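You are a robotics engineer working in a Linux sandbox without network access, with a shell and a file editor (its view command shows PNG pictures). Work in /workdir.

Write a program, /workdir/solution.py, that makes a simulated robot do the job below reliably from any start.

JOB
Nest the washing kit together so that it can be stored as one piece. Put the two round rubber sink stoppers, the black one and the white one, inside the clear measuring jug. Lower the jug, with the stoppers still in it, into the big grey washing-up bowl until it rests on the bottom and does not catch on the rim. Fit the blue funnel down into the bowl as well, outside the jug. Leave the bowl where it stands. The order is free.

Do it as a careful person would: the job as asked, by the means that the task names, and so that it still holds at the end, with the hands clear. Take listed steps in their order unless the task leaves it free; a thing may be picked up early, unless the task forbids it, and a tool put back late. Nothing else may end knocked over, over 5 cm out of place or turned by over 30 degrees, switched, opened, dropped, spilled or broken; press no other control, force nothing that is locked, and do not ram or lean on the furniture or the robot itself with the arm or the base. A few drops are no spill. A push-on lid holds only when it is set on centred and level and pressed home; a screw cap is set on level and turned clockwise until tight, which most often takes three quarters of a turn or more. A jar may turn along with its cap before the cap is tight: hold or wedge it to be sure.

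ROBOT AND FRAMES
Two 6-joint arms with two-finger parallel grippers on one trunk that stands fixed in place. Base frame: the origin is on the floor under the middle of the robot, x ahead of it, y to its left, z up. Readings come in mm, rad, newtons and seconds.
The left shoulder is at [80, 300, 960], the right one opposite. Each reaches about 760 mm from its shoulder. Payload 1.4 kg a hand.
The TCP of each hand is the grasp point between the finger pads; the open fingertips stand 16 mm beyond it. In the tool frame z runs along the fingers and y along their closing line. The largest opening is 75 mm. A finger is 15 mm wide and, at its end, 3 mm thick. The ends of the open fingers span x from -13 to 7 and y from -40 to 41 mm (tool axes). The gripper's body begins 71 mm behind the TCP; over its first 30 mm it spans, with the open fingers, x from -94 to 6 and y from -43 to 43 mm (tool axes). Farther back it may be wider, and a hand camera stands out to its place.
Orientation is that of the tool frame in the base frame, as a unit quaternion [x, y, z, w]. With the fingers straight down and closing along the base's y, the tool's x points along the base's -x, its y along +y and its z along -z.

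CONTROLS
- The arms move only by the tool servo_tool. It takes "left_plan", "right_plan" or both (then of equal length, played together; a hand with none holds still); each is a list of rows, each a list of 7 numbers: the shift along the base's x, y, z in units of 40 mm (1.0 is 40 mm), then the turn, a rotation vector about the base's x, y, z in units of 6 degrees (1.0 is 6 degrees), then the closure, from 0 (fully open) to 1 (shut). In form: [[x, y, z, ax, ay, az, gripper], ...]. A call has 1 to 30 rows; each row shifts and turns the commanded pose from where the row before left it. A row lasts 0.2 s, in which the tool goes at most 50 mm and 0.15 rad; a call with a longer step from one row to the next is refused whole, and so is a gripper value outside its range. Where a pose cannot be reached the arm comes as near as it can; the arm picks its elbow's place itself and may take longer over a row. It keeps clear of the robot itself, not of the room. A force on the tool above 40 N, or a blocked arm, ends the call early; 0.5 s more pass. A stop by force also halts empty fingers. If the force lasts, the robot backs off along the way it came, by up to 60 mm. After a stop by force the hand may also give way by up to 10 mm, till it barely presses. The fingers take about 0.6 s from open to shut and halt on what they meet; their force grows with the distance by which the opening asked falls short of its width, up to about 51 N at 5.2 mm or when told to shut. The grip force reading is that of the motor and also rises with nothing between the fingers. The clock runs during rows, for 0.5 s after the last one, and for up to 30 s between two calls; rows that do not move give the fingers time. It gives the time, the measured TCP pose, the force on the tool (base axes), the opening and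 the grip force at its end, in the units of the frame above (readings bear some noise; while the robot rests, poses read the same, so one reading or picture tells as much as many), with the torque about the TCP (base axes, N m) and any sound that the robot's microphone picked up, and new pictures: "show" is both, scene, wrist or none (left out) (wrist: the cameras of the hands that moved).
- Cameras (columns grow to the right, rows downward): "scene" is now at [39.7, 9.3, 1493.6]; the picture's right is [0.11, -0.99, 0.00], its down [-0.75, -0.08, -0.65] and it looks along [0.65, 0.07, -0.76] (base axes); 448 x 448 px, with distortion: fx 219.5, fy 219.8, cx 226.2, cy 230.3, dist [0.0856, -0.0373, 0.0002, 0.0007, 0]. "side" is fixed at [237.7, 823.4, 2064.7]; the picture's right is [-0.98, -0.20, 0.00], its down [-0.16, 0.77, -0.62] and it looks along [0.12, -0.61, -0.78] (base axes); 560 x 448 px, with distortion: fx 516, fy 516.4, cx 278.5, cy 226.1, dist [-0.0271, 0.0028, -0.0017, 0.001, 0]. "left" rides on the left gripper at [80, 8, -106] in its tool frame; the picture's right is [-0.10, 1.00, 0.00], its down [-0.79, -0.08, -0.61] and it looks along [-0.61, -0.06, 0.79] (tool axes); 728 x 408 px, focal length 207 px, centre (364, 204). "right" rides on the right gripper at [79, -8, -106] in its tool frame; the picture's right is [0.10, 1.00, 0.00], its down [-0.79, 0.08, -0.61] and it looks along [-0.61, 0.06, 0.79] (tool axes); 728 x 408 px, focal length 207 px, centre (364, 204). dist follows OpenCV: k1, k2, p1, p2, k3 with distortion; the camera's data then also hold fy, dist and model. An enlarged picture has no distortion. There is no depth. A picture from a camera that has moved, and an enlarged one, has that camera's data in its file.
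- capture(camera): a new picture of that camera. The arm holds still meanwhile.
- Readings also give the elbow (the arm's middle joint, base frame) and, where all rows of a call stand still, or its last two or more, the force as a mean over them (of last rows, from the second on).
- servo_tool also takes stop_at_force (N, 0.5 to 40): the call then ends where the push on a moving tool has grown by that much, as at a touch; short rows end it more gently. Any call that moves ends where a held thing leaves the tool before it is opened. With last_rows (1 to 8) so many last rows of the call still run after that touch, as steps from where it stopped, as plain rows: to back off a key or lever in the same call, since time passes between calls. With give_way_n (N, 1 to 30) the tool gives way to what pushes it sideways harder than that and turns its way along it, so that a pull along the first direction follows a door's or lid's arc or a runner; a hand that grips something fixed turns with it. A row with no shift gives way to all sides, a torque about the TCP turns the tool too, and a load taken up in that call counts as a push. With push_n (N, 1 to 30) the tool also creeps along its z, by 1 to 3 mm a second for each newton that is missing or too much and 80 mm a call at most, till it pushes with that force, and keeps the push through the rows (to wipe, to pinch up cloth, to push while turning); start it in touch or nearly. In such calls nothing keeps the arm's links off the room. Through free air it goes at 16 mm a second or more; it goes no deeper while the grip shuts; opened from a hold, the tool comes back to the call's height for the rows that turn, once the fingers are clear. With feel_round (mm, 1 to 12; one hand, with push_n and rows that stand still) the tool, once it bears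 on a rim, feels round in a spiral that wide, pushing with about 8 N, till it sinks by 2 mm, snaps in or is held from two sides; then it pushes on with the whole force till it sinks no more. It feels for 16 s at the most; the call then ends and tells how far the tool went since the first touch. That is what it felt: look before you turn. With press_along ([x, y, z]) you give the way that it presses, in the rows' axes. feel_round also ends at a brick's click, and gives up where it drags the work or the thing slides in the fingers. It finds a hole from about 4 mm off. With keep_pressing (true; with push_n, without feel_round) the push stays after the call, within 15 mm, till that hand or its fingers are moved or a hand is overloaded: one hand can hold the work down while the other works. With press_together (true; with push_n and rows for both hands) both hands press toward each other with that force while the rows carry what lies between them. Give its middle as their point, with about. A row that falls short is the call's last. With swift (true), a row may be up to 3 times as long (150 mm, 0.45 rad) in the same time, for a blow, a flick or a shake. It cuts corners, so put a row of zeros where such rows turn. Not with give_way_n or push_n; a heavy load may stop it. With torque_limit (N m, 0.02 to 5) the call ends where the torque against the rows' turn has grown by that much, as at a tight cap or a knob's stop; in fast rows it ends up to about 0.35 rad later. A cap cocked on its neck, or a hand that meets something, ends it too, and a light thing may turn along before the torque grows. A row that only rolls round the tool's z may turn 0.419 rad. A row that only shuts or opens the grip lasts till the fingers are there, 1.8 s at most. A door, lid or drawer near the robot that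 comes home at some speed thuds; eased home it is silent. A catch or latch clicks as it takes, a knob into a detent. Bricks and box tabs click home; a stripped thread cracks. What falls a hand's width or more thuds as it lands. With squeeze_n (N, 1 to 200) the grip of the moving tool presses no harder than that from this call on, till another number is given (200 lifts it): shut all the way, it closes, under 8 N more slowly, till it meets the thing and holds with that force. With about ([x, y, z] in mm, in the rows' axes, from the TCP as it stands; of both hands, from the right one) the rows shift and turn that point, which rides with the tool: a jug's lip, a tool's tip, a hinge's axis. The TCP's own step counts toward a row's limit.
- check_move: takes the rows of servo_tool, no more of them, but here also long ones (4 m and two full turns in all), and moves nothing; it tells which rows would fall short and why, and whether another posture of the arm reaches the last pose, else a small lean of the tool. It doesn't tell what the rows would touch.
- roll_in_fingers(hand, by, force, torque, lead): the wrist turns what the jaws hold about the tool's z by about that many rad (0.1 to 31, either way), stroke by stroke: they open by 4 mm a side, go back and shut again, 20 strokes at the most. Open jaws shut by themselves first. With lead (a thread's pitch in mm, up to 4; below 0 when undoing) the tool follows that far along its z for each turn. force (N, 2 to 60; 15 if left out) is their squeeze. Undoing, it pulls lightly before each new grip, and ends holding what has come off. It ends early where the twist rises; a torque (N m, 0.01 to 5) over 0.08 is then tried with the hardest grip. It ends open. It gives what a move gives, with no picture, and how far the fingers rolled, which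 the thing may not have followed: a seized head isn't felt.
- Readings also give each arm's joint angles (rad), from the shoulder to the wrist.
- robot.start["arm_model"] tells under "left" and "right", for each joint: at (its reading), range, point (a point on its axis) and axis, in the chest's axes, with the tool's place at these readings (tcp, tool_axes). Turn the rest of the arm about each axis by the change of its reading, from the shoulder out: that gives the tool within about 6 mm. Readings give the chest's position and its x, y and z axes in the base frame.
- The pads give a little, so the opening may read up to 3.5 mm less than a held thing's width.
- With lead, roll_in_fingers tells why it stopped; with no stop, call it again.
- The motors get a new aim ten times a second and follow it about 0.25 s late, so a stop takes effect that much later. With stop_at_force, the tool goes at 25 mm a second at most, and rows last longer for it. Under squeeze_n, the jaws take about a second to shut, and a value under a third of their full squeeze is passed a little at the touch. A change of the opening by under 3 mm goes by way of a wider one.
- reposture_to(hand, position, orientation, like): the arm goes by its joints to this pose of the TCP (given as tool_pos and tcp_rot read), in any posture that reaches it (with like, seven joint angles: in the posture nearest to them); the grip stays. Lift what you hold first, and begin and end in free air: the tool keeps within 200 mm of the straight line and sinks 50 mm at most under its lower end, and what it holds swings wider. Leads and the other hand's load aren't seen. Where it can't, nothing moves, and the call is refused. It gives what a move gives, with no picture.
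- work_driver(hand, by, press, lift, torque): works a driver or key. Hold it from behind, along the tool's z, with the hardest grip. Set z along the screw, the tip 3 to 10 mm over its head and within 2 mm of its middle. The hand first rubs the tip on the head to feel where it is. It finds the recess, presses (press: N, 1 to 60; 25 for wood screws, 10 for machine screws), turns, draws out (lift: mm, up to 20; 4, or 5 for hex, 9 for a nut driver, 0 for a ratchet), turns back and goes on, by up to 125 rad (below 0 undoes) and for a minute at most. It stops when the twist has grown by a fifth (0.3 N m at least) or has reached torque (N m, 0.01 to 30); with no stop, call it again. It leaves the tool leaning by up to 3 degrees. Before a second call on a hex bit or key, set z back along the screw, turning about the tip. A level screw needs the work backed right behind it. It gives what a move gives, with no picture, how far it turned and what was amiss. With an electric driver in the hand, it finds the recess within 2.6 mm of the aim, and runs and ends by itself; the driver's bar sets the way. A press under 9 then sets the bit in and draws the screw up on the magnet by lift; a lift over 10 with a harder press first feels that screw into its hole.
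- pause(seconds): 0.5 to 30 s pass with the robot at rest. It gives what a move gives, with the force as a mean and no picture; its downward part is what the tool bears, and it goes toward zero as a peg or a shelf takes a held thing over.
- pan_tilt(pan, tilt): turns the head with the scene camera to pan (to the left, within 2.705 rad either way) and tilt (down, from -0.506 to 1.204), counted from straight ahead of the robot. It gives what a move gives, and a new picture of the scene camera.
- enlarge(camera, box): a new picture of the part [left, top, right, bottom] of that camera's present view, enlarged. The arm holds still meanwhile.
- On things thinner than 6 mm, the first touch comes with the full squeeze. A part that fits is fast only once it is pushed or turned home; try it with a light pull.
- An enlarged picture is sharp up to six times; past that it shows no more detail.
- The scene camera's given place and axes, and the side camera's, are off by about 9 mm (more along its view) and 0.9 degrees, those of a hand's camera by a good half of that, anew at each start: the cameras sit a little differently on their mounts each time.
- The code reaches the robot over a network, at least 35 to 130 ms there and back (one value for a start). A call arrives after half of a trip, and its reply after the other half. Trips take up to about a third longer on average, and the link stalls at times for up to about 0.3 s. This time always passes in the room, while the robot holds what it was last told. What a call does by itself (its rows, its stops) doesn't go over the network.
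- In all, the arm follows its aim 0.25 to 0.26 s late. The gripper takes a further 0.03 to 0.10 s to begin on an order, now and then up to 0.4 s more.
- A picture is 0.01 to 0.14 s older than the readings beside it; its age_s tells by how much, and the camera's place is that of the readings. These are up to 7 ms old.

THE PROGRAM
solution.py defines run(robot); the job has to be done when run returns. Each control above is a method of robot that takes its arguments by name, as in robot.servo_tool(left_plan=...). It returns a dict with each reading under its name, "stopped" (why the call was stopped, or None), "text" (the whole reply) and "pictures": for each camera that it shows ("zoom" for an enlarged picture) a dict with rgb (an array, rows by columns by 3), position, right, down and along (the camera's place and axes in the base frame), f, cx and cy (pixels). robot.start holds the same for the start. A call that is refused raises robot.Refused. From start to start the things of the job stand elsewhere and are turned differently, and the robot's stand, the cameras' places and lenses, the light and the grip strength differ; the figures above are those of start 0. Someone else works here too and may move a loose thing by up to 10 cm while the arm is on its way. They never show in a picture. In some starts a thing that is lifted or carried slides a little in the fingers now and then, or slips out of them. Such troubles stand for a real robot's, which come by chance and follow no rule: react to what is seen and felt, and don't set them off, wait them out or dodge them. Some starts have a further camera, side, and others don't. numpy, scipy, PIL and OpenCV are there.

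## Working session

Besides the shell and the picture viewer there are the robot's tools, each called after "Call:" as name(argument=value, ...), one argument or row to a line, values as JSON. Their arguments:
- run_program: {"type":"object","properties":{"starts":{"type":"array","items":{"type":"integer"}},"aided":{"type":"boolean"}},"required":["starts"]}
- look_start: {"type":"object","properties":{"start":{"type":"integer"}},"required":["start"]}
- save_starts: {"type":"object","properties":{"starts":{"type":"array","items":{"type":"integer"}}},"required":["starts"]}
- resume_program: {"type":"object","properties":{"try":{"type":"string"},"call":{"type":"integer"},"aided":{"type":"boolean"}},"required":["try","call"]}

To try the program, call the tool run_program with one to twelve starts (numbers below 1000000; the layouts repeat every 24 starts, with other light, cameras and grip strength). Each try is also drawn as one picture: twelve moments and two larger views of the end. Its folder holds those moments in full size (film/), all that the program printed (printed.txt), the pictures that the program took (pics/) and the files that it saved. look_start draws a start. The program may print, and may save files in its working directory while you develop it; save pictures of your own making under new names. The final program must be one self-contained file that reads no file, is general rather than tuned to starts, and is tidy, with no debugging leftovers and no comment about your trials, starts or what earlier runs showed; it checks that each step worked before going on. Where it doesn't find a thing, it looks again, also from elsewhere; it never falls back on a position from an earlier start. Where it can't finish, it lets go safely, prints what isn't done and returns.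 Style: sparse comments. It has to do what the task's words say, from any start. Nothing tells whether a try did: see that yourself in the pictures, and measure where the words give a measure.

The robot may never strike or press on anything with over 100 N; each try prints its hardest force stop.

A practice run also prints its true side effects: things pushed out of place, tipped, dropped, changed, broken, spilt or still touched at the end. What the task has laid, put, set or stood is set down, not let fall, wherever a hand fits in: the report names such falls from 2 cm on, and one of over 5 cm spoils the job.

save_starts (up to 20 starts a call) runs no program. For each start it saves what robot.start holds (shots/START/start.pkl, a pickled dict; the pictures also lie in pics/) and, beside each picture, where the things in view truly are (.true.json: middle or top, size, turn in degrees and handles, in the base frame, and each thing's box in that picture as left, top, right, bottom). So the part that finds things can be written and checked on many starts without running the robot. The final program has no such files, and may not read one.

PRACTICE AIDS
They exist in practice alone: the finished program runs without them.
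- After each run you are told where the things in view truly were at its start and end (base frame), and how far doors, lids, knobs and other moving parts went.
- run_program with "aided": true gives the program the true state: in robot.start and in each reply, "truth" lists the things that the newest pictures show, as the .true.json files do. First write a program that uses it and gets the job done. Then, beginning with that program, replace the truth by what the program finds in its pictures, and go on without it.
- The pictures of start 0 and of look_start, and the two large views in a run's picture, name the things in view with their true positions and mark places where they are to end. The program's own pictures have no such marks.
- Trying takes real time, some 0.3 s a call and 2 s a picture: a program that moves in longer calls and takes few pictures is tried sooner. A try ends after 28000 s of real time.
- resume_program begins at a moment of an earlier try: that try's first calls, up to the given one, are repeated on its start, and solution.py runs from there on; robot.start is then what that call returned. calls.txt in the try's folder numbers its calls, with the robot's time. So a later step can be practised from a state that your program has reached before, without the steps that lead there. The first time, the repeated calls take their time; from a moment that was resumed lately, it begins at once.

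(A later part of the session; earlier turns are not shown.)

```bash
cd /workdir/dev && cat build.sh && wc -l src/* && cat src/1_geometry.py src/2_vision.py
```

```text
#!/bin/bash
cd /workdir/dev
cat src/[0-9]_*.py > main.py
if [ "$1" = final ]; then cp main.py ../solution.py; elif [ "$1" = debug ]; then cat main.py debug.py > ../solution.py; fi
  217 src/1_geometry.py
  309 src/2_vision.py
  102 src/3_world.py
  225 src/4_planning.py
  132 src/5_arm.py
  107 src/6_eyes.py
  140 src/7_job.py
 1232 total
"""Nests the washing kit: the stoppers go into the jug, then the funnel and the jug into the bowl.

Lengths are in mm and angles in rad. A pose is a 4x4 matrix in the base frame. A thing's own frame
lies in the middle of its foot, with z up and x toward its handle, its tab or its long side.
"""
import cv2
import numpy as np
from scipy.linalg import block_diag
from scipy.ndimage import gaussian_filter1d, maximum_filter
from scipy.spatial.transform import Rotation

DEG = np.pi / 180
UP = np.array([0.0, 0.0, 1.0])
COUNTER = 858.0
SIDE = {"left": 1.0, "right": -1.0}
BLACK, WHITE, JUG, FUNNEL, BOWL = "black stopper", "white stopper", "jug", "funnel", "bowl"
STOPPERS = (BLACK, WHITE)
THINGS = (BOWL, FUNNEL, JUG, BLACK, WHITE)
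HEIGHT = {BLACK: 37, WHITE: 37, JUG: 145, FUNNEL: 125, BOWL: 150}
RADIUS = {BLACK: 31, WHITE: 31, JUG: 60, FUNNEL: 58, BOWL: 190}
FLOOR = 4.0


# Frames and the arm

def unit(v):
    return v / (np.linalg.norm(v, axis=-1, keepdims=True) + 1e-9)


def dot(a, b):
    return (a * b).sum(-1)


def stack(*parts):
    return np.stack(np.broadcast_arrays(*parts), -1).astype(float)


def excess(x):
    return np.maximum(x, 0.0)


def turn(rotvec):
    rotvec = np.array(rotvec, float)
    return Rotation.from_rotvec(rotvec.reshape(-1, 3)).as_matrix().reshape(rotvec.shape + (3,))


def frame(position, rotation=np.eye(3)):
    position = np.asarray(position, float)
    pose = np.zeros(np.broadcast_shapes(position.shape[:-1], rotation.shape[:-2]) + (4, 4))
    pose[..., :3, :3], pose[..., :3, 3], pose[..., 3, 3] = rotation, position, 1
    return pose


def upright(x, y, z, yaw):
    return frame(stack(x, y, z), turn(stack(0, 0, yaw)))


def moved(pose, shift, rotvec=(0, 0, 0)):
    return frame(pose[..., :3, 3] + shift, turn(rotvec) @ pose[..., :3, :3])


def difference(a, b):
    """The shift and the rotation vector that take pose a to pose b."""
    return np.r_[b[:3, 3] - a[:3, 3], Rotation.from_matrix(b[:3, :3] @ a[:3, :3].T).as_rotvec()]


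def leverage(offset):
    """Turns a small shift and turn of one point into those of another point at an offset from it."""
    return np.block([[np.eye(3), -np.cross(np.eye(3), offset)], [np.zeros((3, 3)), np.eye(3)]])


def to_base(pose, points):
    return points @ np.swapaxes(pose[..., :3, :3], -1, -2) + pose[..., None, :3, 3]


def to_local(pose, points):
    return (points - pose[:3, 3]) @ pose[:3, :3]


def middle(name, pose):
    return pose[:3, 3] + pose[:3, 2] * HEIGHT[name] / 2


def lean(pose):
    return np.arccos(np.clip(pose[..., 2, 2], -1, 1))


def yaw_of(pose):
    return np.arctan2(pose[1, 0], pose[0, 0])


def tool_pose(position, heading, tilt, bank=0.0):
    """Fingers down, raised by tilt toward the heading, and banked about the heading."""
    angles = stack(heading, bank, np.pi - tilt)
    rotation = Rotation.from_euler("ZXY", angles.reshape(-1, 3)).as_matrix()
    return frame(position, rotation.reshape(angles.shape + (3,)))


def tool_numbers(pose):
    heading, bank, pitch = Rotation.from_matrix(pose[:3, :3]).as_euler("ZXY")
    return np.r_[pose[:3, 3], heading, np.pi - pitch % (2 * np.pi), bank]


def bearing(hand, position):
    return np.arctan2(position[..., 1] - 300 * SIDE[hand], position[..., 0] - 60)


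def linkage(hand, pose):
    """The places and the axes of the arm's six joints at a tool pose."""
    upper, fore, link = 264.0, 252.3, 73.8
    fingers = pose[..., :3, 2]
    wrist = to_base(pose, np.array([[-43.9, 0, -166.4]]))[..., 0, :]
    root = np.broadcast_to([60, 300 * SIDE[hand], 960], wrist.shape)
    out = unit((wrist - root) * [1, 1, 0])
    across = np.cross(UP, out)
    stem = unit(fingers - across * dot(fingers, across)[..., None])
    shoulder, knuckle = root + 20 * out, wrist - link * stem
    stretch = np.linalg.norm(knuckle - shoulder, axis=-1, keepdims=True)
    ahead, along = (knuckle - shoulder) / stretch, (stretch**2 + upper**2 - fore**2) / (2 * stretch)
    elbow = shoulder + along * ahead + np.sqrt(np.maximum(upper**2 - along**2, 40**2)) * np.cross(ahead, across)
    return (np.stack([root, shoulder, elbow, knuckle, wrist, wrist], -2),
            np.stack([UP + 0 * out, across, across, across, np.cross(across, stem), fingers], -2))


def jacobian(hand, pose):
    places, axes = linkage(hand, pose)
    return np.concatenate([np.cross(axes, pose[..., None, :3, 3] - places), axes], -1).swapaxes(-1, -2)


def bent(hand, pose, angles):
    """The tool pose after small turns of the joints."""
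    change = (jacobian(hand, pose) @ angles[..., None])[..., 0]
    return moved(pose, change[..., :3], change[..., 3:])


def strain(hand, pose):
    """How far a tool pose goes past the arm's comfortable stretch and joint ranges."""
    places, axes = linkage(hand, pose)
    out, *links = np.moveaxis(np.diff(places[..., :5, :], axis=-2), -2, 0)
    upper, fore, stem = ((np.arctan2(dot(link, unit(out)), link[..., 2]) + 2) % (2 * np.pi) - 2 for link in links)
    x, y, z = (dot(pose[..., :3, i], axes[..., 1, :]) for i in range(3))
    joints = stack(fore - upper - 2.6, -1.3 - upper, abs(stem - fore - 0.24) - 1.42, abs(z) - 0.93,
                   abs(np.arctan2(x, y)) - 1.9)
    stretch = np.linalg.norm(links[0] + links[1], axis=-1, keepdims=True)
    return excess(np.concatenate([stretch - 500, 200 * joints], -1))


# Solids

def line(a, b, n):
    return np.linspace(np.array(a, float), np.array(b, float), n + 1)


def arc(radius, z, start, end, n):
    angle = np.linspace(start, end, n + 1)
    return stack(radius * np.cos(angle), radius * np.sin(angle), z)


def chain(radius, *corners):
    """Overlapping balls (x, y, z, radius) along a broken line."""
    pieces = [line(a, b, int(np.linalg.norm(np.subtract(a, b)) / (1.7 * radius)) + 1)[1:]
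              for a, b in zip(corners, corners[1:])]
    return stack(*np.vstack([corners[0], *pieces]).T, radius)


def ring(radius, z, ball):
    return stack(*arc(radius - ball, z, 0, 2 * np.pi, int(3.5 * radius / ball) - 3)[1:].T, ball)


def hand_balls(opening):
    balls = [chain(33, (-44, 0, -105), (-44, 0, -240)), chain(12, (0, 0, -118), (72, 0, -118))]
    for k in (-1, 1):
        y = k * opening / 2
        balls += [chain(4, (3, y, 12), (3, y + 3 * k, -12), (3, y + 21 * k, -56)),
                  chain(6, (-8, y - k, 2), (-41, y + 5 * k, -29), (-82, y + 18 * k, -48)),
                  chain(10, (-4, 8 * k, -71), (-4, 37 * k, -71), (-84, 37 * k, -71), (-84, 8 * k, -71)),
                  chain(18, (88, 9 * k, -118))]
    return np.vstack(balls)


def thing_balls(name):
    if name == JUG:
        return np.vstack([ring(51, 8, 8), ring(55, 50, 16), ring(58, 95, 16), ring(60, 135, 10),
                          chain(10, (88, 0, 38), (90, 0, 130)), chain(8, (-64, 0, 137))])
    if name == FUNNEL:
        return np.vstack([ring(58, 8, 8), chain(10, (68, 0, 10)), chain(26, (0, 0, 40))])
    return ring(31, 7, 7)


def profile_distance(r, z, *corners):
    best = np.inf
    for (r0, z0), (r1, z1) in zip(corners, corners[1:]):
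        dr, dz = r1 - r0, z1 - z0
        t = np.clip(((r - r0) * dr + (z - z0) * dz) / (dr * dr + dz * dz), 0, 1)
        best = np.minimum(best, (r - r0 - t * dr) ** 2 + (z - z0 - t * dz) ** 2)
    return np.sqrt(best)


def beyond_bowl_rim(x, y):
    x, y = abs(x) - 95.7, abs(y) - 75.7
    return np.hypot(excess(x), excess(y)) + np.minimum(np.maximum(x, y), 0) - 84.3


def distance(name, pose, points):
    x, y, z = np.moveaxis(to_local(pose, points), -1, 0)
    if name == BOWL:
        return profile_distance(beyond_bowl_rim(x, y), z, (-170, 2), (-41, 2), (-16, 148), (-2, 146)) - 2
    r = np.sqrt(x * x + y * y)
    if name == JUG:
        wall = profile_distance(r, z, (0, 2.5), (49.3, 2.5), (58.7, 143.5)) - 1.5
        handle = np.hypot(profile_distance(x, z, (66, 135), (94, 132), (93, 34)), excess(abs(y) - 6)) - 4
        spout = np.hypot(profile_distance(x, z, (-62, 125), (-69, 142)), excess(abs(y) - 10)) - 3
        return np.minimum(wall, np.minimum(handle, spout))
    if name == FUNNEL:
        tab = np.hypot(profile_distance(x, z, (55, 2), (73, 2)), excess(abs(y) - 6)) - 4
        return np.minimum(profile_distance(r, z, (0, 5), (51, 5), (3, 70), (0, 119)) - 6.5, tab)
    return profile_distance(r, z, (23, 7), (0, 7), (0, 29)) - 8


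# Outlines, as short pieces (n, 2, 3) in a thing's frame, seen from a point in that frame

def pieces(*lines):
    return np.vstack([np.stack([points[:-1], points[1:]], 1) for points in lines])


def limb_angle(eye, r0, z0, r1, z1):
    radius = r0 + (r1 - r0) / (z1 - z0) * (eye[2] - z0)
    return np.arccos(np.clip(radius / (np.hypot(*eye[:2]) + 1e-9), -1, 1))


def limbs(eye, r0, z0, r1, z1, n):
    near, half = np.arctan2(eye[1], eye[0]), limb_angle(eye, r0, z0, r1, z1)
    return [line(a, b, n) for a, b in zip(arc(r0, z0, near - half, near + half, 1),
                                          arc(r1, z1, near - half, near + half, 1))]


def stopper_outline(eye):
    near, half = np.arctan2(eye[1], eye[0]), limb_angle(eye, 31, 0, 31, 1)
    return pieces(arc(30.7, 8.9, near - half, near + half, 18), arc(30.7, 12.7, near + half, near + 2.7, 8),
                  arc(30.7, 12.7, near - 2.7, near - half, 8), arc(8.6, 36.5, near + 1.3, near + 5, 8),
                  arc(8.6, 31.6, near - 1.5, near + 1.5, 6))


def funnel_outline(eye):
    near, half = np.arctan2(eye[1], eye[0]), limb_angle(eye, 57, 0, 57, 1)
    cone = limb_angle(eye, 50, 15, 13.5, 65)
    return pieces(arc(57.5, 0, near - half, near + half, 24), arc(57.5, 6.4, near + half, near + cone, 3),
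                  arc(57.5, 6.4, near - cone, near - half, 3), *limbs(eye, 50, 15, 13.5, 65, 10),
                  *limbs(eye, 7.7, 85, 6.1, 122, 7), arc(6.1, 125, near + 1.6, near + 4.7, 4))


def jug_outline(eye):
    near, half = np.arctan2(eye[1], eye[0]), limb_angle(eye, 50.7, 5, 58.2, 115)
    angle = np.r_[-np.pi:-2.6:9j, np.linspace(-2.6, 2.6, 40)[1:-1], 2.6:np.pi:9j]
    radius = 59.5 + 12 * np.exp(-((np.pi - abs(angle)) / 0.31) ** 2)
    across = unit(np.array([-eye[1], eye[0] - 95, 0]))
    edge = np.sign(across) * [1, 6.7, 0] + 3 * across
    handle = [line([92.8, 0, 45], [95.2, 0, 110], 7) + k * edge for k in (-1, 1)]
    handle += [line([63, 9.7 * k, 0], [81, 9.7 * k, 0], 4) + [0, 0, 131 - 2.5 * k * np.sign(eye[1])]
               for k in (-1, 1)]
    return pieces(stack(radius * np.cos(angle), radius * np.sin(angle), 144.5),
                  arc(50.5, 0, near - half + 0.15, near + half - 0.15, 20), arc(47.8, 4, near + 2, near + 4.3, 8),
                  *limbs(eye, 50.7, 5, 58.2, 115, 14), *handle)


def bowl_edge(inset, z):
    corners = [arc(84.3 - inset, z, k * np.pi / 2, (k + 1) * np.pi / 2, 8) + [95.7 * sx, 75.7 * sy, 0]
               for k, (sx, sy) in enumerate(((1, 1), (-1, 1), (-1, -1), (1, -1)))]
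    return pieces(*corners, *(line(corners[k - 1][-1], corners[k][0], 9) for k in range(4)))


def bowl_outline(eye):
    rim = bowl_edge(0, 150)
    outward = np.cross(unit(rim[:, 1] - rim[:, 0]), [0, 0, 1])
    facing = (unit((eye - rim[:, 0]) * [1, 1, 0]) * outward).sum(1)
    return np.vstack([rim[facing < -0.1], bowl_edge(0, 141)[facing > 0.2], bowl_edge(17.5, 150),
                      bowl_edge(40, 1)[facing > 0.4]])


def finger_outline(opening):
    z = np.array([9.8, -1.2, -11.2, -18.2, -27.2, -37.2, -48.2])
    thickness = np.array([2.57, 4.65, 6.4, 8.76, 12.8, 16.9, 21.7])
    lines, w = [], opening / 2
    for k in (-1, 1):
        back = stack(7, k * (w + thickness), z)
        lines += [line(a, b, 3) for a, b in zip(back, back[1:])]
        lines += [line([-4, k * (w - 1.54), 8.8], [-40, k * (w + 1.27), -25.2], 12),
                  line([7, k * (w + 0.2), 12.8], [7, k * (w + 2), 12.8], 2)]
    return pieces(*lines)


def hand_blocks(opening):
    """Convex lumps, as corner points in the tool frame, that block the hand camera's view."""
    finger = np.array([[7, 0, 13], [7, 3, 13], [-3, -1, 13], [7, 7, -11], [7, 22, -48], [7, 27, -62],
                       [7, 0, -62], [-45, 0, -25], [-88, 0, -62], [-88, 27, -62]])
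    body = np.array([[x, y, z] for x in (6, -94) for y in (-52, 52) for z in (-55, -110)])
    return [(finger + [0, opening / 2, 0]) * [1, k, 1] for k in (-1, 1)] + [body]


OUTLINE = {BLACK: stopper_outline, WHITE: stopper_outline, FUNNEL: funnel_outline, JUG: jug_outline,
           BOWL: bowl_outline}


# Pictures

def camera_pose(picture):
    return frame(picture["position"], np.array([picture["right"], picture["down"], picture["along"]]).T)


def blur(image, sigma):
    return cv2.GaussianBlur(image, (0, 0), sigma)


def sample(image, pixels):
    grid = pixels.reshape(-1, pixels.shape[-2], 2).astype(np.float32)
    return cv2.remap(image, grid, None, cv2.INTER_LINEAR).reshape(pixels.shape[:-1] + image.shape[2:])


class View:
    """A picture without distortion, its camera's pose, and which parts of it are unobstructed."""

    def __init__(self, picture, pose):
        self.rgb = picture["rgb"].astype(np.float32)
        self.pose, self.focal = pose, picture["f"]
        self.middle = np.array([picture["cx"], picture["cy"]]) - 0.5
        self.free = np.pad(np.ones(np.subtract(self.rgb.shape[:2], 8), np.float32), 4)
        self.bowl = None

    def project(self, points):
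        local = to_local(self.pose, points)
        return np.clip(self.middle + self.focal * local[..., :2] / np.maximum(local[..., 2:], 0.01), -1e4, 1e4)

    def scale(self, point):
        """The mm that a pixel spans at a point."""
        return max(to_local(self.pose, point)[2], 60) / self.focal

    def block(self, points):
        hull = cv2.convexHull(self.project(points).astype(np.int32))
        cv2.fillConvexPoly(self.free, hull, 0)
        cv2.polylines(self.free, [hull], True, 0, int(self.focal / 40) + 1)

    def shows(self, points):
        shown = sample(self.free, self.project(points)) > 0.5
        if self.bowl is not None:
            local, eye = to_local(self.bowl, points), to_local(self.bowl, self.pose[:3, 3])
            share = np.clip((150 - local[..., 2:]) / np.maximum(eye[2] - local[..., 2:], 1), 0, 1)
            start, crossing = (beyond_bowl_rim(p[..., 0], p[..., 1]) for p in (local, local + share * (eye - local)))
            shown &= (local[..., 2] > 150) | np.where(start < -17, crossing < -19, crossing > 2)
        return shown

    def colours(self, pose, points):
        points = to_base(pose, points)
        return sample(self.rgb, self.project(points))[self.shows(points)]


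class Edges:
    """Matches an outline to the edges in a view."""

    def __init__(self, view, outline, blue=False):
        self.view, self.outline = view, outline
        self.grey = view.rgb[..., 2] - view.rgb[..., 0] if blue else view.rgb.mean(2)
        self.slopes = {}

    def slope(self, sigma):
        """The picture's gradient at one scale, in units of its noise."""
        if sigma not in self.slopes:
            band = blur(self.grey, sigma) - blur(self.grey, 4 * sigma)
            gradient = np.dstack(np.gradient(band)[::-1])
            self.slopes[sigma] = gradient / np.float32(5 * np.percentile(abs(gradient), 30) + 0.2 / sigma)
        return self.slopes[sigma]

    def shape(self, pose):
        return self.outline(to_local(pose, self.view.pose[:3, 3]))

    def trace(self, pose, shape):
        a, b = to_base(pose, shape[:, 0]), to_base(pose, shape[:, 1])
        u, v = self.view.project(a), self.view.project(b)
        return (a + b) / 2, (u + v) / 2, v - u, unit(v - u)[..., ::-1] * [1, -1]

    def score(self, pose, shape, sigma, slack=(0,)):
        """The share of the visible outline that lies on an edge of the right direction."""
        points, pixels, _, normal = self.trace(pose, shape)
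        support = 0
        for offset in slack:
            gradient = sample(self.slope(sigma), pixels + offset * normal)
            across = (gradient * normal).sum(-1) ** 2
            support = np.maximum(support, across / (12 * (gradient**2).sum(-1) - 11 * across + 1))
        shown = self.view.shows(points)
        return (support * shown).sum(-1) / np.maximum(shown.sum(-1), 0.4 * len(shape))

    def fit(self, pose, doubt, reach, expected=None):
        """Draws the outline onto edges up to reach pixels away. Gives the pose and its covariance."""
        origin, prior = pose if expected is None else expected, np.linalg.inv(doubt)
        offsets = np.arange(-reach - 3, reach + 3.1, 0.5)
        along = np.linspace(-0.4, 0.4, 5)[:, None, None, None]
        for width in np.geomspace(max(reach / 2, 1.5), 1, 6):
            points, pixels, tangent, normal = self.trace(pose, self.shape(pose))
            grid = pixels[:, None] + normal[:, None] * offsets[:, None]
            profile = sample(self.grey, grid + tangent[:, None] * along).mean(0)
            edge = 2 * abs(gaussian_filter1d(profile, 1.6, axis=1, order=1))
            peak = (edge == maximum_filter(edge, (1, 3))) & (sample(self.view.free, grid) > 0.5)
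            strength = peak * self.view.shows(points)[:, None] * edge**2 / (edge**2 + 3) * np.sqrt(edge / (edge + 10))
            shifts = self.view.project(points + np.eye(3)[:, None]) - self.view.project(points)
            gain = (shifts * normal).sum(-1).T
            jacobian = np.hstack([gain, np.cross(points - pose[:3, 3], gain)])
            step, drift = np.zeros(6), difference(origin, pose)
            for _ in range(5):
                weight = strength * np.exp(-0.5 * ((offsets - (jacobian @ step)[:, None]) / width) ** 2)
                mass = weight.sum(1)
                weighted = jacobian.T * mass / (mass + 0.08) / 2.5**2
                information = weighted @ jacobian + prior
                step = np.linalg.solve(information, weighted @ (weight @ offsets / (mass + 1e-9)) - prior @ drift)
            pose = moved(pose, step[:3], step[3:])
        return pose, np.linalg.inv(information)

    def scan(self, pose, span, step, count, round_part=False):
        """The best-matching places in the level square about a pose."""
        steps = np.arange(-span, span + 0.1, step)
        shifts = stack(steps[:, None], steps, 0)
        shape, spin = self.shape(pose), np.zeros(shifts.shape[:2])
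        if round_part:
            shape = shape[np.hypot(*shape[:, 0, :2].T) < 61]
            ray = self.view.pose[:3, 3] - pose[:3, 3]
            spin = np.arctan2(ray[1] - shifts[..., 1], ray[0] - shifts[..., 0]) - np.arctan2(ray[1], ray[0])
        poses = moved(pose, shifts, stack(0, 0, spin))
        sigma = round(max(1.2, 0.8 * step / self.view.scale(pose[:3, 3])), 1)
        scores = np.array([self.score(row, shape, sigma) for row in poses])
        peaks = scores == maximum_filter(scores, 5)
        return poses[peaks][np.argsort(-scores[peaks])[:count]]

    def probe(self, pose, doubt, sigma):
        """The best-matching poses among many that are drawn about an expected one."""
        steps = np.random.default_rng(0).standard_normal((3000, 6)) @ np.linalg.cholesky(doubt).T
        shape = self.shape(pose)

        def best(centre, tries, count):
            poses = moved(centre, tries[:, :3], tries[:, 3:])
            return poses[np.argsort(-self.score(poses, shape, sigma))[:count]]

        return [pose] + [best(rough, steps[:200] / 5, 1)[0] for rough in best(pose, steps, 7)]


def spread(*deviations):
    return np.diag(np.square(deviations, dtype=float))


def blueness(colours):
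    return (colours[..., 2] - colours[..., 0]) / (colours[..., 2] + 10)


def looks_like(view, name, pose):
    if name == FUNNEL:
        colours = view.colours(pose, np.vstack([arc(r, 55 - r, 0, 6, 12) for r in (10, 25, 40)]))
        return len(colours) == 0 or np.percentile(blueness(colours), 60) > 0.3
    if name in STOPPERS:
        rings = ([view.colours(pose, arc(r, 12, 0, 6.2, 40)) for r in radii]
                 for radii in ((16, 20, 24, 26), (36, 38, 40, 46, 52)))
        disc, around = (np.array([np.median(c, 0) for c in group if len(c) > 4]) for group in rings)
        if not len(disc) or not len(around) or np.ptp(disc.mean(0)) > 0.25 * disc.mean() + 6:
            return False
        disc, around = disc.mean(1), around.mean(1)
        return disc.max() < 0.9 * around.max() if name == BLACK else disc.min() > 1.08 * around.max()
    return True


def best_turn(edges, name, pose):
    """Turns the jug or the funnel about its axis till its handle or its tab matches."""
    view = edges.view
    poses = pose @ upright(0, 0, 0, np.arange(180) * 2 * DEG)
    if name == FUNNEL:
        tabs = to_base(poses, np.array([[65, 0, 2.0], [70, 0, 2]]))
        blue = (blueness(sample(view.rgb, view.project(tabs))) > 0.4).all(1)
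        blue = gaussian_filter1d(np.where(view.shows(tabs).all(1), blue, 0.6), 3, mode="wrap")
        away = np.linalg.norm(tabs[:, 0] - view.pose[:3, 3], axis=1)
        return poses[np.argmax(blue - 0.6 * np.maximum(np.roll(blue, 12), np.roll(blue, -12)) + away / 5000)]
    sigma = round(max(1.0, 0.8 / view.scale(pose[:3, 3])), 1)
    return max(poses, key=lambda p: edges.score(p, edges.shape(p), sigma, (-sigma, 0, sigma)))


def detect(view, name, guess, doubt, span=0):
    """A thing's pose, covariance and score: as expected, or anywhere within span and turned any way."""
    edges = Edges(view, OUTLINE[name], blue=name == FUNNEL)
    scale = view.scale(middle(name, guess))
    step = 6.0 if name == BOWL else 2.5
    reach = np.clip((4 if name == BOWL else 2) * step / scale, 5, 18)
    if not span:
        starts = edges.probe(guess, doubt, round(max(1.2, 0.6 * step / scale), 1))
    elif name == BOWL:
        starts = [edges.scan(guess @ upright(0, 0, 0, k * 12 * DEG), span, step, 1)[0] for k in range(15)]
    else:
        starts = edges.scan(guess, span, step, 8, round_part=True)
    best = (guess, doubt, 0.0)
    for pose in starts:
        pose, covariance = edges.fit(pose, 3 * doubt, reach, None if span else guess)
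        if span and name in (JUG, FUNNEL):
            pose, covariance = edges.fit(best_turn(edges, name, pose), 3 * doubt, reach / 2)
        sigma = round(max(1.0, 0.4 / scale), 1)
        score = edges.score(pose, edges.shape(pose), sigma, (-sigma, 0, sigma))
        if not looks_like(view, name, pose):
            score -= 1 if span else 0.1
        if not span:
            score -= 0.003 * difference(guess, pose) @ np.linalg.solve(doubt, difference(guess, pose))
        if score > best[2]:
            best = (pose, covariance, score)
    return best


def outline_error(view, name, pose):
    """The covariance that a fitted pose owes to its outline being only an approximation."""
    points = to_base(pose, OUTLINE[name](to_local(pose, view.pose[:3, 3]))[:, 0])
    shown = view.shows(points) + 1e-3
    centre = np.average(points, 0, shown)
    slant = (0.03 if name in STOPPERS else 0.012) / max(shown.mean(), 0.4) ** 2
    lever = leverage(pose[:3, 3] - centre)
    lever[:3, 5] = 0
    ray = np.r_[centre - view.pose[:3, 3], 0, 0, 0] * (0.015 if name in STOPPERS else 0.006)
    return lever @ spread(1.2, 1.2, 1.2, slant, slant, 0.03 if name in (JUG, BOWL) else 9) @ lever.T + np.outer(ray, ray)


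def camera_offset(view, opening):
    """How far from their true place a hand's camera sees its fingers, and how well they match."""
    edges = Edges(view, lambda eye: finger_outline(opening))
    poses = [edges.fit(edges.scan(frame([0, 0, z]), 14, 1, 1)[0], spread(6, 6, 6, 0.007, 0.007, 0.007),
                       view.focal / 30)[0] for z in (-8, 0, 8)]
    scores = edges.score(np.array(poses), finger_outline(opening), 1.0)
    return poses[scores.argmax()][:3, 3], scores.max()
```

```bash
cd /workdir/dev && cat src/3_world.py src/4_planning.py
```

```text
# What is known of the room

class World:
    """A Kalman filter over the things' poses, the head camera's offset and the arms' joint offsets."""

    STANDING = spread(150, 150, 0.5, 0.003, 0.003, 2)

    def __init__(self):
        self.postures = {hand: tool_pose([380, 300 * side, 900], 0, 0) for hand, side in SIDE.items()}
        gains = [np.linalg.inv(jacobian(hand, pose)) for hand, pose in self.postures.items()]
        arms = [gain @ spread(4, 4, 4, 0.045, 0.05, 0.045) @ gain.T + 0.008**2 * np.eye(6) for gain in gains]
        self.covariance = block_diag(spread(7, 7, 8, 0.014, 0.014, 0.014), *arms, *[self.STANDING] * 5)
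        self.blocks = {name: slice(6 * i, 6 * i + 6) for i, name in enumerate(("scene", *SIDE, *THINGS))}
        self.errors = {eye: np.zeros(6) for eye in ("scene", *SIDE)}
        self.things = {}
        self.in_jug = set()

    def corrected(self, eye, pose):
        error = self.errors[eye]
        return bent(eye, pose, error) if eye in SIDE else pose @ frame(error[:3], turn(error[3:]))

    def as_read(self, hand, pose):
        """The reading at which the tool truly has a pose."""
        guess = bent(hand, pose, -self.errors[hand])
        return guess @ np.linalg.solve(self.corrected(hand, guess), pose)

    def place(self, name, pose, doubt=STANDING):
        block = self.blocks[name]
        self.covariance[block] = self.covariance[:, block] = 0
        self.covariance[block, block] = doubt
        self.things[name] = pose

    def stand(self, name, pose):
        """Takes a thing to stand upright somewhere about a pose, on the counter or in the bowl."""
        self.things[name] = pose
        height = COUNTER + FLOOR * (name != BOWL and self.in_bowl(name))
        self.place(name, upright(*pose[:2, 3], height, yaw_of(pose)))

    def hang(self, name, hand, reading, grip, doubt):
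        """Takes a thing to sit in a hand, so that it shares the arm's error."""
        self.place(name, self.corrected(hand, reading) @ grip, doubt)
        link = np.eye(len(self.covariance))
        link[self.blocks[name], self.blocks[hand]] = self.sway(hand, reading, name)
        self.covariance = link @ self.covariance @ link.T

    def drift(self, hand, reading):
        """An arm's offsets change with its posture."""
        change = difference(self.postures[hand], reading) * [1, 1, 1, 200, 200, 200]
        size = min(np.linalg.norm(change) / 200, 1)
        self.covariance[self.blocks[hand], self.blocks[hand]] += size * 0.006**2 * np.eye(6)
        self.postures[hand] = reading

    def sway(self, eye, reading, name):
        """How an error in what bears a camera moves a thing that is placed by it."""
        gain = jacobian(eye, reading) if eye in SIDE else np.kron(np.eye(2), reading[:3, :3])
        return leverage(self.things[name][:3, 3] - self.corrected(eye, reading)[:3, 3]) @ gain

    def sensitivity(self, eye, reading, name):
        matrix = np.zeros((6, len(self.covariance)))
        matrix[:, self.blocks[name]], matrix[:, self.blocks[eye]] = np.eye(6), -self.sway(eye, reading, name)
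        return matrix

    def doubt(self, eye, reading, name):
        matrix = self.sensitivity(eye, reading, name)
        return matrix @ self.covariance @ matrix.T

    def observe(self, eye, reading, name, pose, noise):
        """Takes in a sighting, unless it is too far from what is known."""
        matrix = self.sensitivity(eye, reading, name)
        surprise = difference(self.things[name], pose)
        weight = np.linalg.inv(self.doubt(eye, reading, name) + noise)
        if surprise @ weight @ surprise > 36:
            return False
        gain = self.covariance @ matrix.T @ weight
        self.covariance -= gain @ matrix @ self.covariance
        change = gain @ surprise
        for key, block in self.blocks.items():
            if key in self.errors:
                self.errors[key] += change[block]
            elif key in self.things:
                self.things[key] = moved(self.things[key], *change[block].reshape(2, 3))
        return True

    def in_bowl(self, name):
        if name not in self.things or BOWL not in self.things:
            return False
        x, y, z = to_local(self.things[BOWL], middle(name, self.things[name]))
        return beyond_bowl_rim(x, y) < -30 and z < HEIGHT[BOWL]

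    def stock_distance(self, points):
        """The distance from the strip behind the kit, where other things stand."""
        bowl = self.things[BOWL][:3, 3]
        result = np.inf
        for side, height in ((1, 190), (-1, 110)):
            front = max([bowl[0] + 115] + [pose[0, 3] + RADIUS[name] + 12 for name, pose in self.things.items()
                                           if side * (pose[1, 3] - bowl[1]) > 170])
            outside = stack(front - points[..., 0], 200 - side * (points[..., 1] - bowl[1]),
                            points[..., 2] - COUNTER - height)
            result = np.minimum(result, outside.max(-1))
        return result


# Planning

def minimise(cost, low, high, size=70, rounds=60):
    """Differential evolution over a cost that takes many candidates at once."""
    random = np.random.default_rng(0)
    crowd = random.uniform(low, high, (size, len(low)))
    costs = cost(crowd)
    for _ in range(rounds):
        good = crowd[np.argsort(costs)[random.integers(0, size // 4, size)]]
        a, b = crowd[random.integers(0, size, (2, size))]
        trial = np.clip(crowd + random.uniform(0.4, 0.9, (size, 1)) * (good - crowd + a - b), low, high)
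        trial_costs = cost(trial)
        better = trial_costs < costs
        crowd[better], costs[better] = trial[better], trial_costs[better]
    return crowd[costs.argmin()], costs.min()


class Space:
    """The room that one hand, and what it carries, has among the things."""

    def __init__(self, world, hand, opening, load=None, ignore=()):
        self.world, self.hand, self.load = world, hand, load
        self.things = {n: pose for n, pose in world.things.items() if n != load and n not in ignore}
        self.own = hand_balls(opening)
        self.carried = thing_balls(load) if load else np.zeros((0, 4))
        self.radii = np.r_[self.own[:, 3], self.carried[:, 3]]

    def centres(self, pose, grip):
        centres = to_base(pose, self.own[:, :3])
        if self.load:
            centres = np.concatenate([centres, to_base(pose @ grip, self.carried[:, :3])], -2)
        return centres

    def gaps(self, pose, grip=None):
        """Each ball's distance from the counter, from the stock behind the kit and from each thing."""
        centres = self.centres(pose, grip)
        gaps = [centres[..., 2] - COUNTER, self.world.stock_distance(centres)]
        gaps += [distance(name, where, centres) for name, where in self.things.items()]
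        return np.stack(gaps, -2) - self.radii

    def overreach(self, pose):
        return strain(self.hand, bent(self.hand, pose, -self.world.errors[self.hand]))

    def cost(self, pose, grip=None, wanted=24.0, least=7.0):
        gaps = self.gaps(pose, grip).min(-1)
        crowding = 0.1 * excess(wanted - gaps) ** 2 + 4 * excess(least - gaps) ** 2
        return crowding.sum(-1) + (self.overreach(pose) ** 2).sum(-1)

    def allows(self, poses, grip=None, least=0.0):
        return self.gaps(poses, grip).min() > least and self.overreach(poses).max() < 12

    def route(self, start, goal, grip=None):
        """A smooth way between two tool poses that keeps clear of things, or None."""
        a, b = tool_numbers(start), tool_numbers(goal)
        least = min(self.gaps(np.array([start, goal]), grip).min() - 3, 3)
        count = int(np.clip(np.linalg.norm(a[:3] - b[:3]) / 12, 8, 28))
        guesses = [line(a, b, count)]
        tops = np.array([a, b])
        tops[:, 2] += excess(175 - self.gaps(np.array([start, goal]), grip)[:, 0].min(-1))
        over = np.vstack([line(a, tops[0], 9), line(*tops, 16)[1:-1], line(tops[1], b, 9)])
        for path in guesses + [over]:
            if path is over or self.gaps(self.poses(path), grip).min() > least - 6:
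                path = self.relax(path, grip)
                dense = self.poses(np.vstack([line(p, q, 3)[1:] for p, q in zip(path, path[1:])]))
                if self.allows(dense, grip, least):
                    return dense
        return None

    @staticmethod
    def poses(path):
        return tool_pose(path[..., :3], path[..., 3], path[..., 4], path[..., 5])

    def trouble(self, path, grip):
        poses = self.poses(path)
        tipping = excess(lean(poses @ grip) - 12 * DEG) if self.load else 0 * path[..., 0]
        crowding = excess(32 - self.gaps(poses, grip).min(-2)) ** 2 / 32
        return np.concatenate([crowding, 6 * self.overreach(poses), 40 * tipping[..., None]], -1)

    def relax(self, path, grip):
        """Damped least squares on a path's inner points: short, smooth, clear and within reach."""
        scale = np.array([1, 1, 1, 200, 200, 400.0])
        count = len(path)
        smooth = np.vstack([0.5 * np.diff(np.eye(count), axis=0), np.diff(np.eye(count), 2, axis=0)])
        stiffness = smooth.T @ smooth
        nudges = np.vstack([np.zeros(6), np.diag(0.5 / scale)])[:, None]

        def total(p):
            return ((smooth @ p * scale) ** 2).sum() + (self.trouble(p[1:-1], grip) ** 2).sum()

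        damping, cost = 3.0, total(path)
        for _ in range(50):
            trouble = self.trouble(path[1:-1] + nudges, grip)
            slope = np.moveaxis(trouble[1:] - trouble[0], 0, 1) / 0.5
            normal = block_diag(*slope @ slope.swapaxes(1, 2)) + np.kron(stiffness[1:-1, 1:-1], np.eye(6))
            pull = (slope @ trouble[0][..., None])[..., 0] + (stiffness @ path * scale)[1:-1]
            step = np.linalg.solve(normal + damping * np.eye(len(normal)), -pull.ravel()).reshape(-1, 6)
            if abs(step).max() < 0.1:
                break
            trial = path.copy()
            trial[1:-1] += step * min(1, 12 / abs(step).max()) / scale
            trial_cost = total(trial)
            if trial_cost < cost:
                path, cost, damping = trial, trial_cost, damping / 2
            else:
                damping *= 5
        return path


OPEN = {BLACK: 40.0, WHITE: 40.0, FUNNEL: 40.0, JUG: 32.0}
RELEASE = {BLACK: 26.0, WHITE: 26.0, FUNNEL: 32.0, JUG: 26.0}


def drawn_back(pose, slant, length):
    """The tool withdrawn in the plane between its fingers: upward at slant 0, along them at 1."""
    return moved(pose, length * unit(stack(0, 0, 1 - slant) - slant[..., None] * pose[..., :3, 2]))


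def grasp_pose(name, thing, heading, tilt, depth, side):
    """The tool on a stopper's knob, on the funnel's spout, or across one side of the jug's rim."""
    if name in STOPPERS:
        return tool_pose(to_base(thing, np.array([0, 0, 34.0]))[0], heading, tilt) @ frame([2, 0, -2])
    if name == FUNNEL:
        return tool_pose(thing[:3, 3] + stack(0, 0, HEIGHT[name] - depth), heading, tilt)
    rim = upright(*thing[:3, 3], heading) @ frame(stack(4, 57.5 * side, HEIGHT[name] - depth))
    return tool_pose(rim[..., :3, 3], heading, tilt, -3 * DEG * side)


def place_in_bowl(world, hand, name, grip, x, y, swing, slant):
    """The tool pose that stands a thing at (x, y) from the bowl's middle, the way out, and their cost."""
    spot = world.things[BOWL][:3, 3] + stack(x, y, FLOOR)
    pose = np.linalg.inv(grip)
    heading = np.arctan2(-pose[..., 0, 1], pose[..., 1, 1])
    pose = upright(*np.moveaxis(spot, -1, 0), bearing(hand, spot) + swing - heading) @ pose
    away = drawn_back(pose, slant, 36)
    empty = Space(world, hand, RELEASE[name], ignore=[name])
    loaded = Space(world, hand, 14, name)
    cost = empty.cost(pose) + empty.cost(away) + 10 * swing**2
    cost += loaded.cost(moved(pose, [0, 0, 26]), grip, least=11)
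    higher = moved(pose, [0, 0, 90])
    cost += 0.02 * (excess(empty.overreach(higher) - 25) ** 2).sum(-1)
    if not any(world.in_bowl(other) for other in (JUG, FUNNEL) if other != name):
        cost -= 0.7 * SIDE[hand] * (x + y)
    return pose, away, cost


BOWL_BOUNDS = np.array([[-80, -80, -50 * DEG, 0], [80, 80, 50 * DEG, 1]])


def plan_grasp(world, hand, name):
    """The poses from which to come in and in which to grip, chosen with the setting down in mind."""
    thing = world.things[name]
    others = Space(world, hand, OPEN[name], ignore=[name])
    own = hand_balls(OPEN[name])

    def build(values, side):
        swing, tilt, slant, depth, *place = np.moveaxis(values, -1, 0)
        pose = grasp_pose(name, thing, bearing(hand, thing[:3, 3]) + swing, tilt, depth, side)
        before = drawn_back(pose, slant, 40 if name in STOPPERS else 55)
        cost = others.cost(pose) + others.cost(before) + others.cost(moved(pose, [0, 0, 30]))
        cost += 10 * swing**2 + 20 * tilt + 5 * (slant - 0.5) ** 2 - 2 * depth
        if name == JUG:
            gaps = [(distance(JUG, thing, to_base(p, own[:, :3])) - own[:, 3]).min(-1) for p in (pose, before)]
            toward_spout = -to_local(thing, pose[..., :3, 3])[..., 0]
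            cost += 2 * excess(9 - gaps[0]) ** 2 + excess(15 - gaps[1]) ** 2 + 0.3 * excess(toward_spout - 40) ** 2
        if place:
            cost += place_in_bowl(world, hand, name, np.linalg.inv(pose) @ thing, *place)[2]
        else:
            mouth = world.things[JUG][:3, 3] + [0, 0, HEIGHT[JUG]]
            entering = tool_pose(mouth, bearing(hand, mouth), tilt + 12 * DEG)
            cost += 0.02 * (others.overreach(entering) ** 2).sum(-1)
        return before, pose, cost

    bounds = np.array([[-60 * DEG, 20 * DEG, 0, 12], [60 * DEG, 85 * DEG, 1, 25]])
    if name not in STOPPERS:
        bounds = np.hstack([bounds, BOWL_BOUNDS])
    options = []
    for side, half in [(s, h) for s in (-1, 1) for h in (0, 1)] if name == JUG else [(0, None)]:
        limits = bounds.copy()
        if half is not None:
            limits[half, 0] = 0
        options.append(build(minimise(lambda v: build(v, side)[2], *limits, size=48, rounds=40)[0], side))
    before, pose, _ = min(options, key=lambda option: option[2])
    return before, pose


def plan_release(world, hand, name, grip):
    """The pose in which to let go of a held thing, and the one to which to withdraw."""
    if name not in STOPPERS:
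        def build(values):
            return place_in_bowl(world, hand, name, grip, *np.moveaxis(values, -1, 0))

        return build(minimise(lambda v: build(v)[2], *BOWL_BOUNDS, size=48, rounds=35)[0])[:2]

    jug = world.things[JUG][:3, 3]
    space = Space(world, hand, RELEASE[name], name)
    floor = FLOOR + HEIGHT[name] * len(world.in_jug)

    def build(values):
        x, y, z, swing, tilt = np.moveaxis(values, -1, 0)
        pose = tool_pose(jug + stack(x, y, z), bearing(hand, jug) + swing, tilt) @ frame(-grip[:3, 3])
        return pose, space.cost(pose, grip, 10, 5) + z + 10 * swing**2 + 30 * lean(pose @ grip) ** 2

    low, high = [-25, -25, floor + 2, -40 * DEG, 5 * DEG], [25, 25, 130, 40 * DEG, 80 * DEG]
    pose = build(minimise(lambda v: build(v)[1], low, high, size=48, rounds=50)[0])[0]
    return pose, drawn_back(pose, np.array(0.3), 12)


def plan_vantage(space, camera, name, near, grip=None):
    """A pose close to a given one from which the hand's camera sees a thing well."""
    thing = space.world.things[name]
    points = to_base(thing, OUTLINE[name](to_local(thing, np.array([0, 0, 1200.0])))[::3, 0])
    camera.free = blur(cv2.erode(camera.free, np.ones((25, 25))), 10)
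    centre = tool_numbers(near)[:5]

    def cost(values):
        pose = tool_pose(values[:, :3], values[:, 3], values[:, 4])
        shown = sample(camera.free, camera.project(to_base(np.linalg.inv(pose), points))).mean(-1)
        detour = np.linalg.norm((values - centre) * [1, 1, 1, 130, 130], axis=1)
        tipping = excess(lean(pose @ grip) / DEG - 10) if space.load else 0
        return space.cost(pose, grip, 45, 30) + 500 * (1 - shown) ** 2 + 0.4 * detour + tipping**2

    values = minimise(cost, centre - [200, 150, 30, 0.7, 0.7], centre + [50, 150, 200, 0.7, 0.4], 48, 30)[0]
    return tool_pose(values[:3], *values[3:])
```

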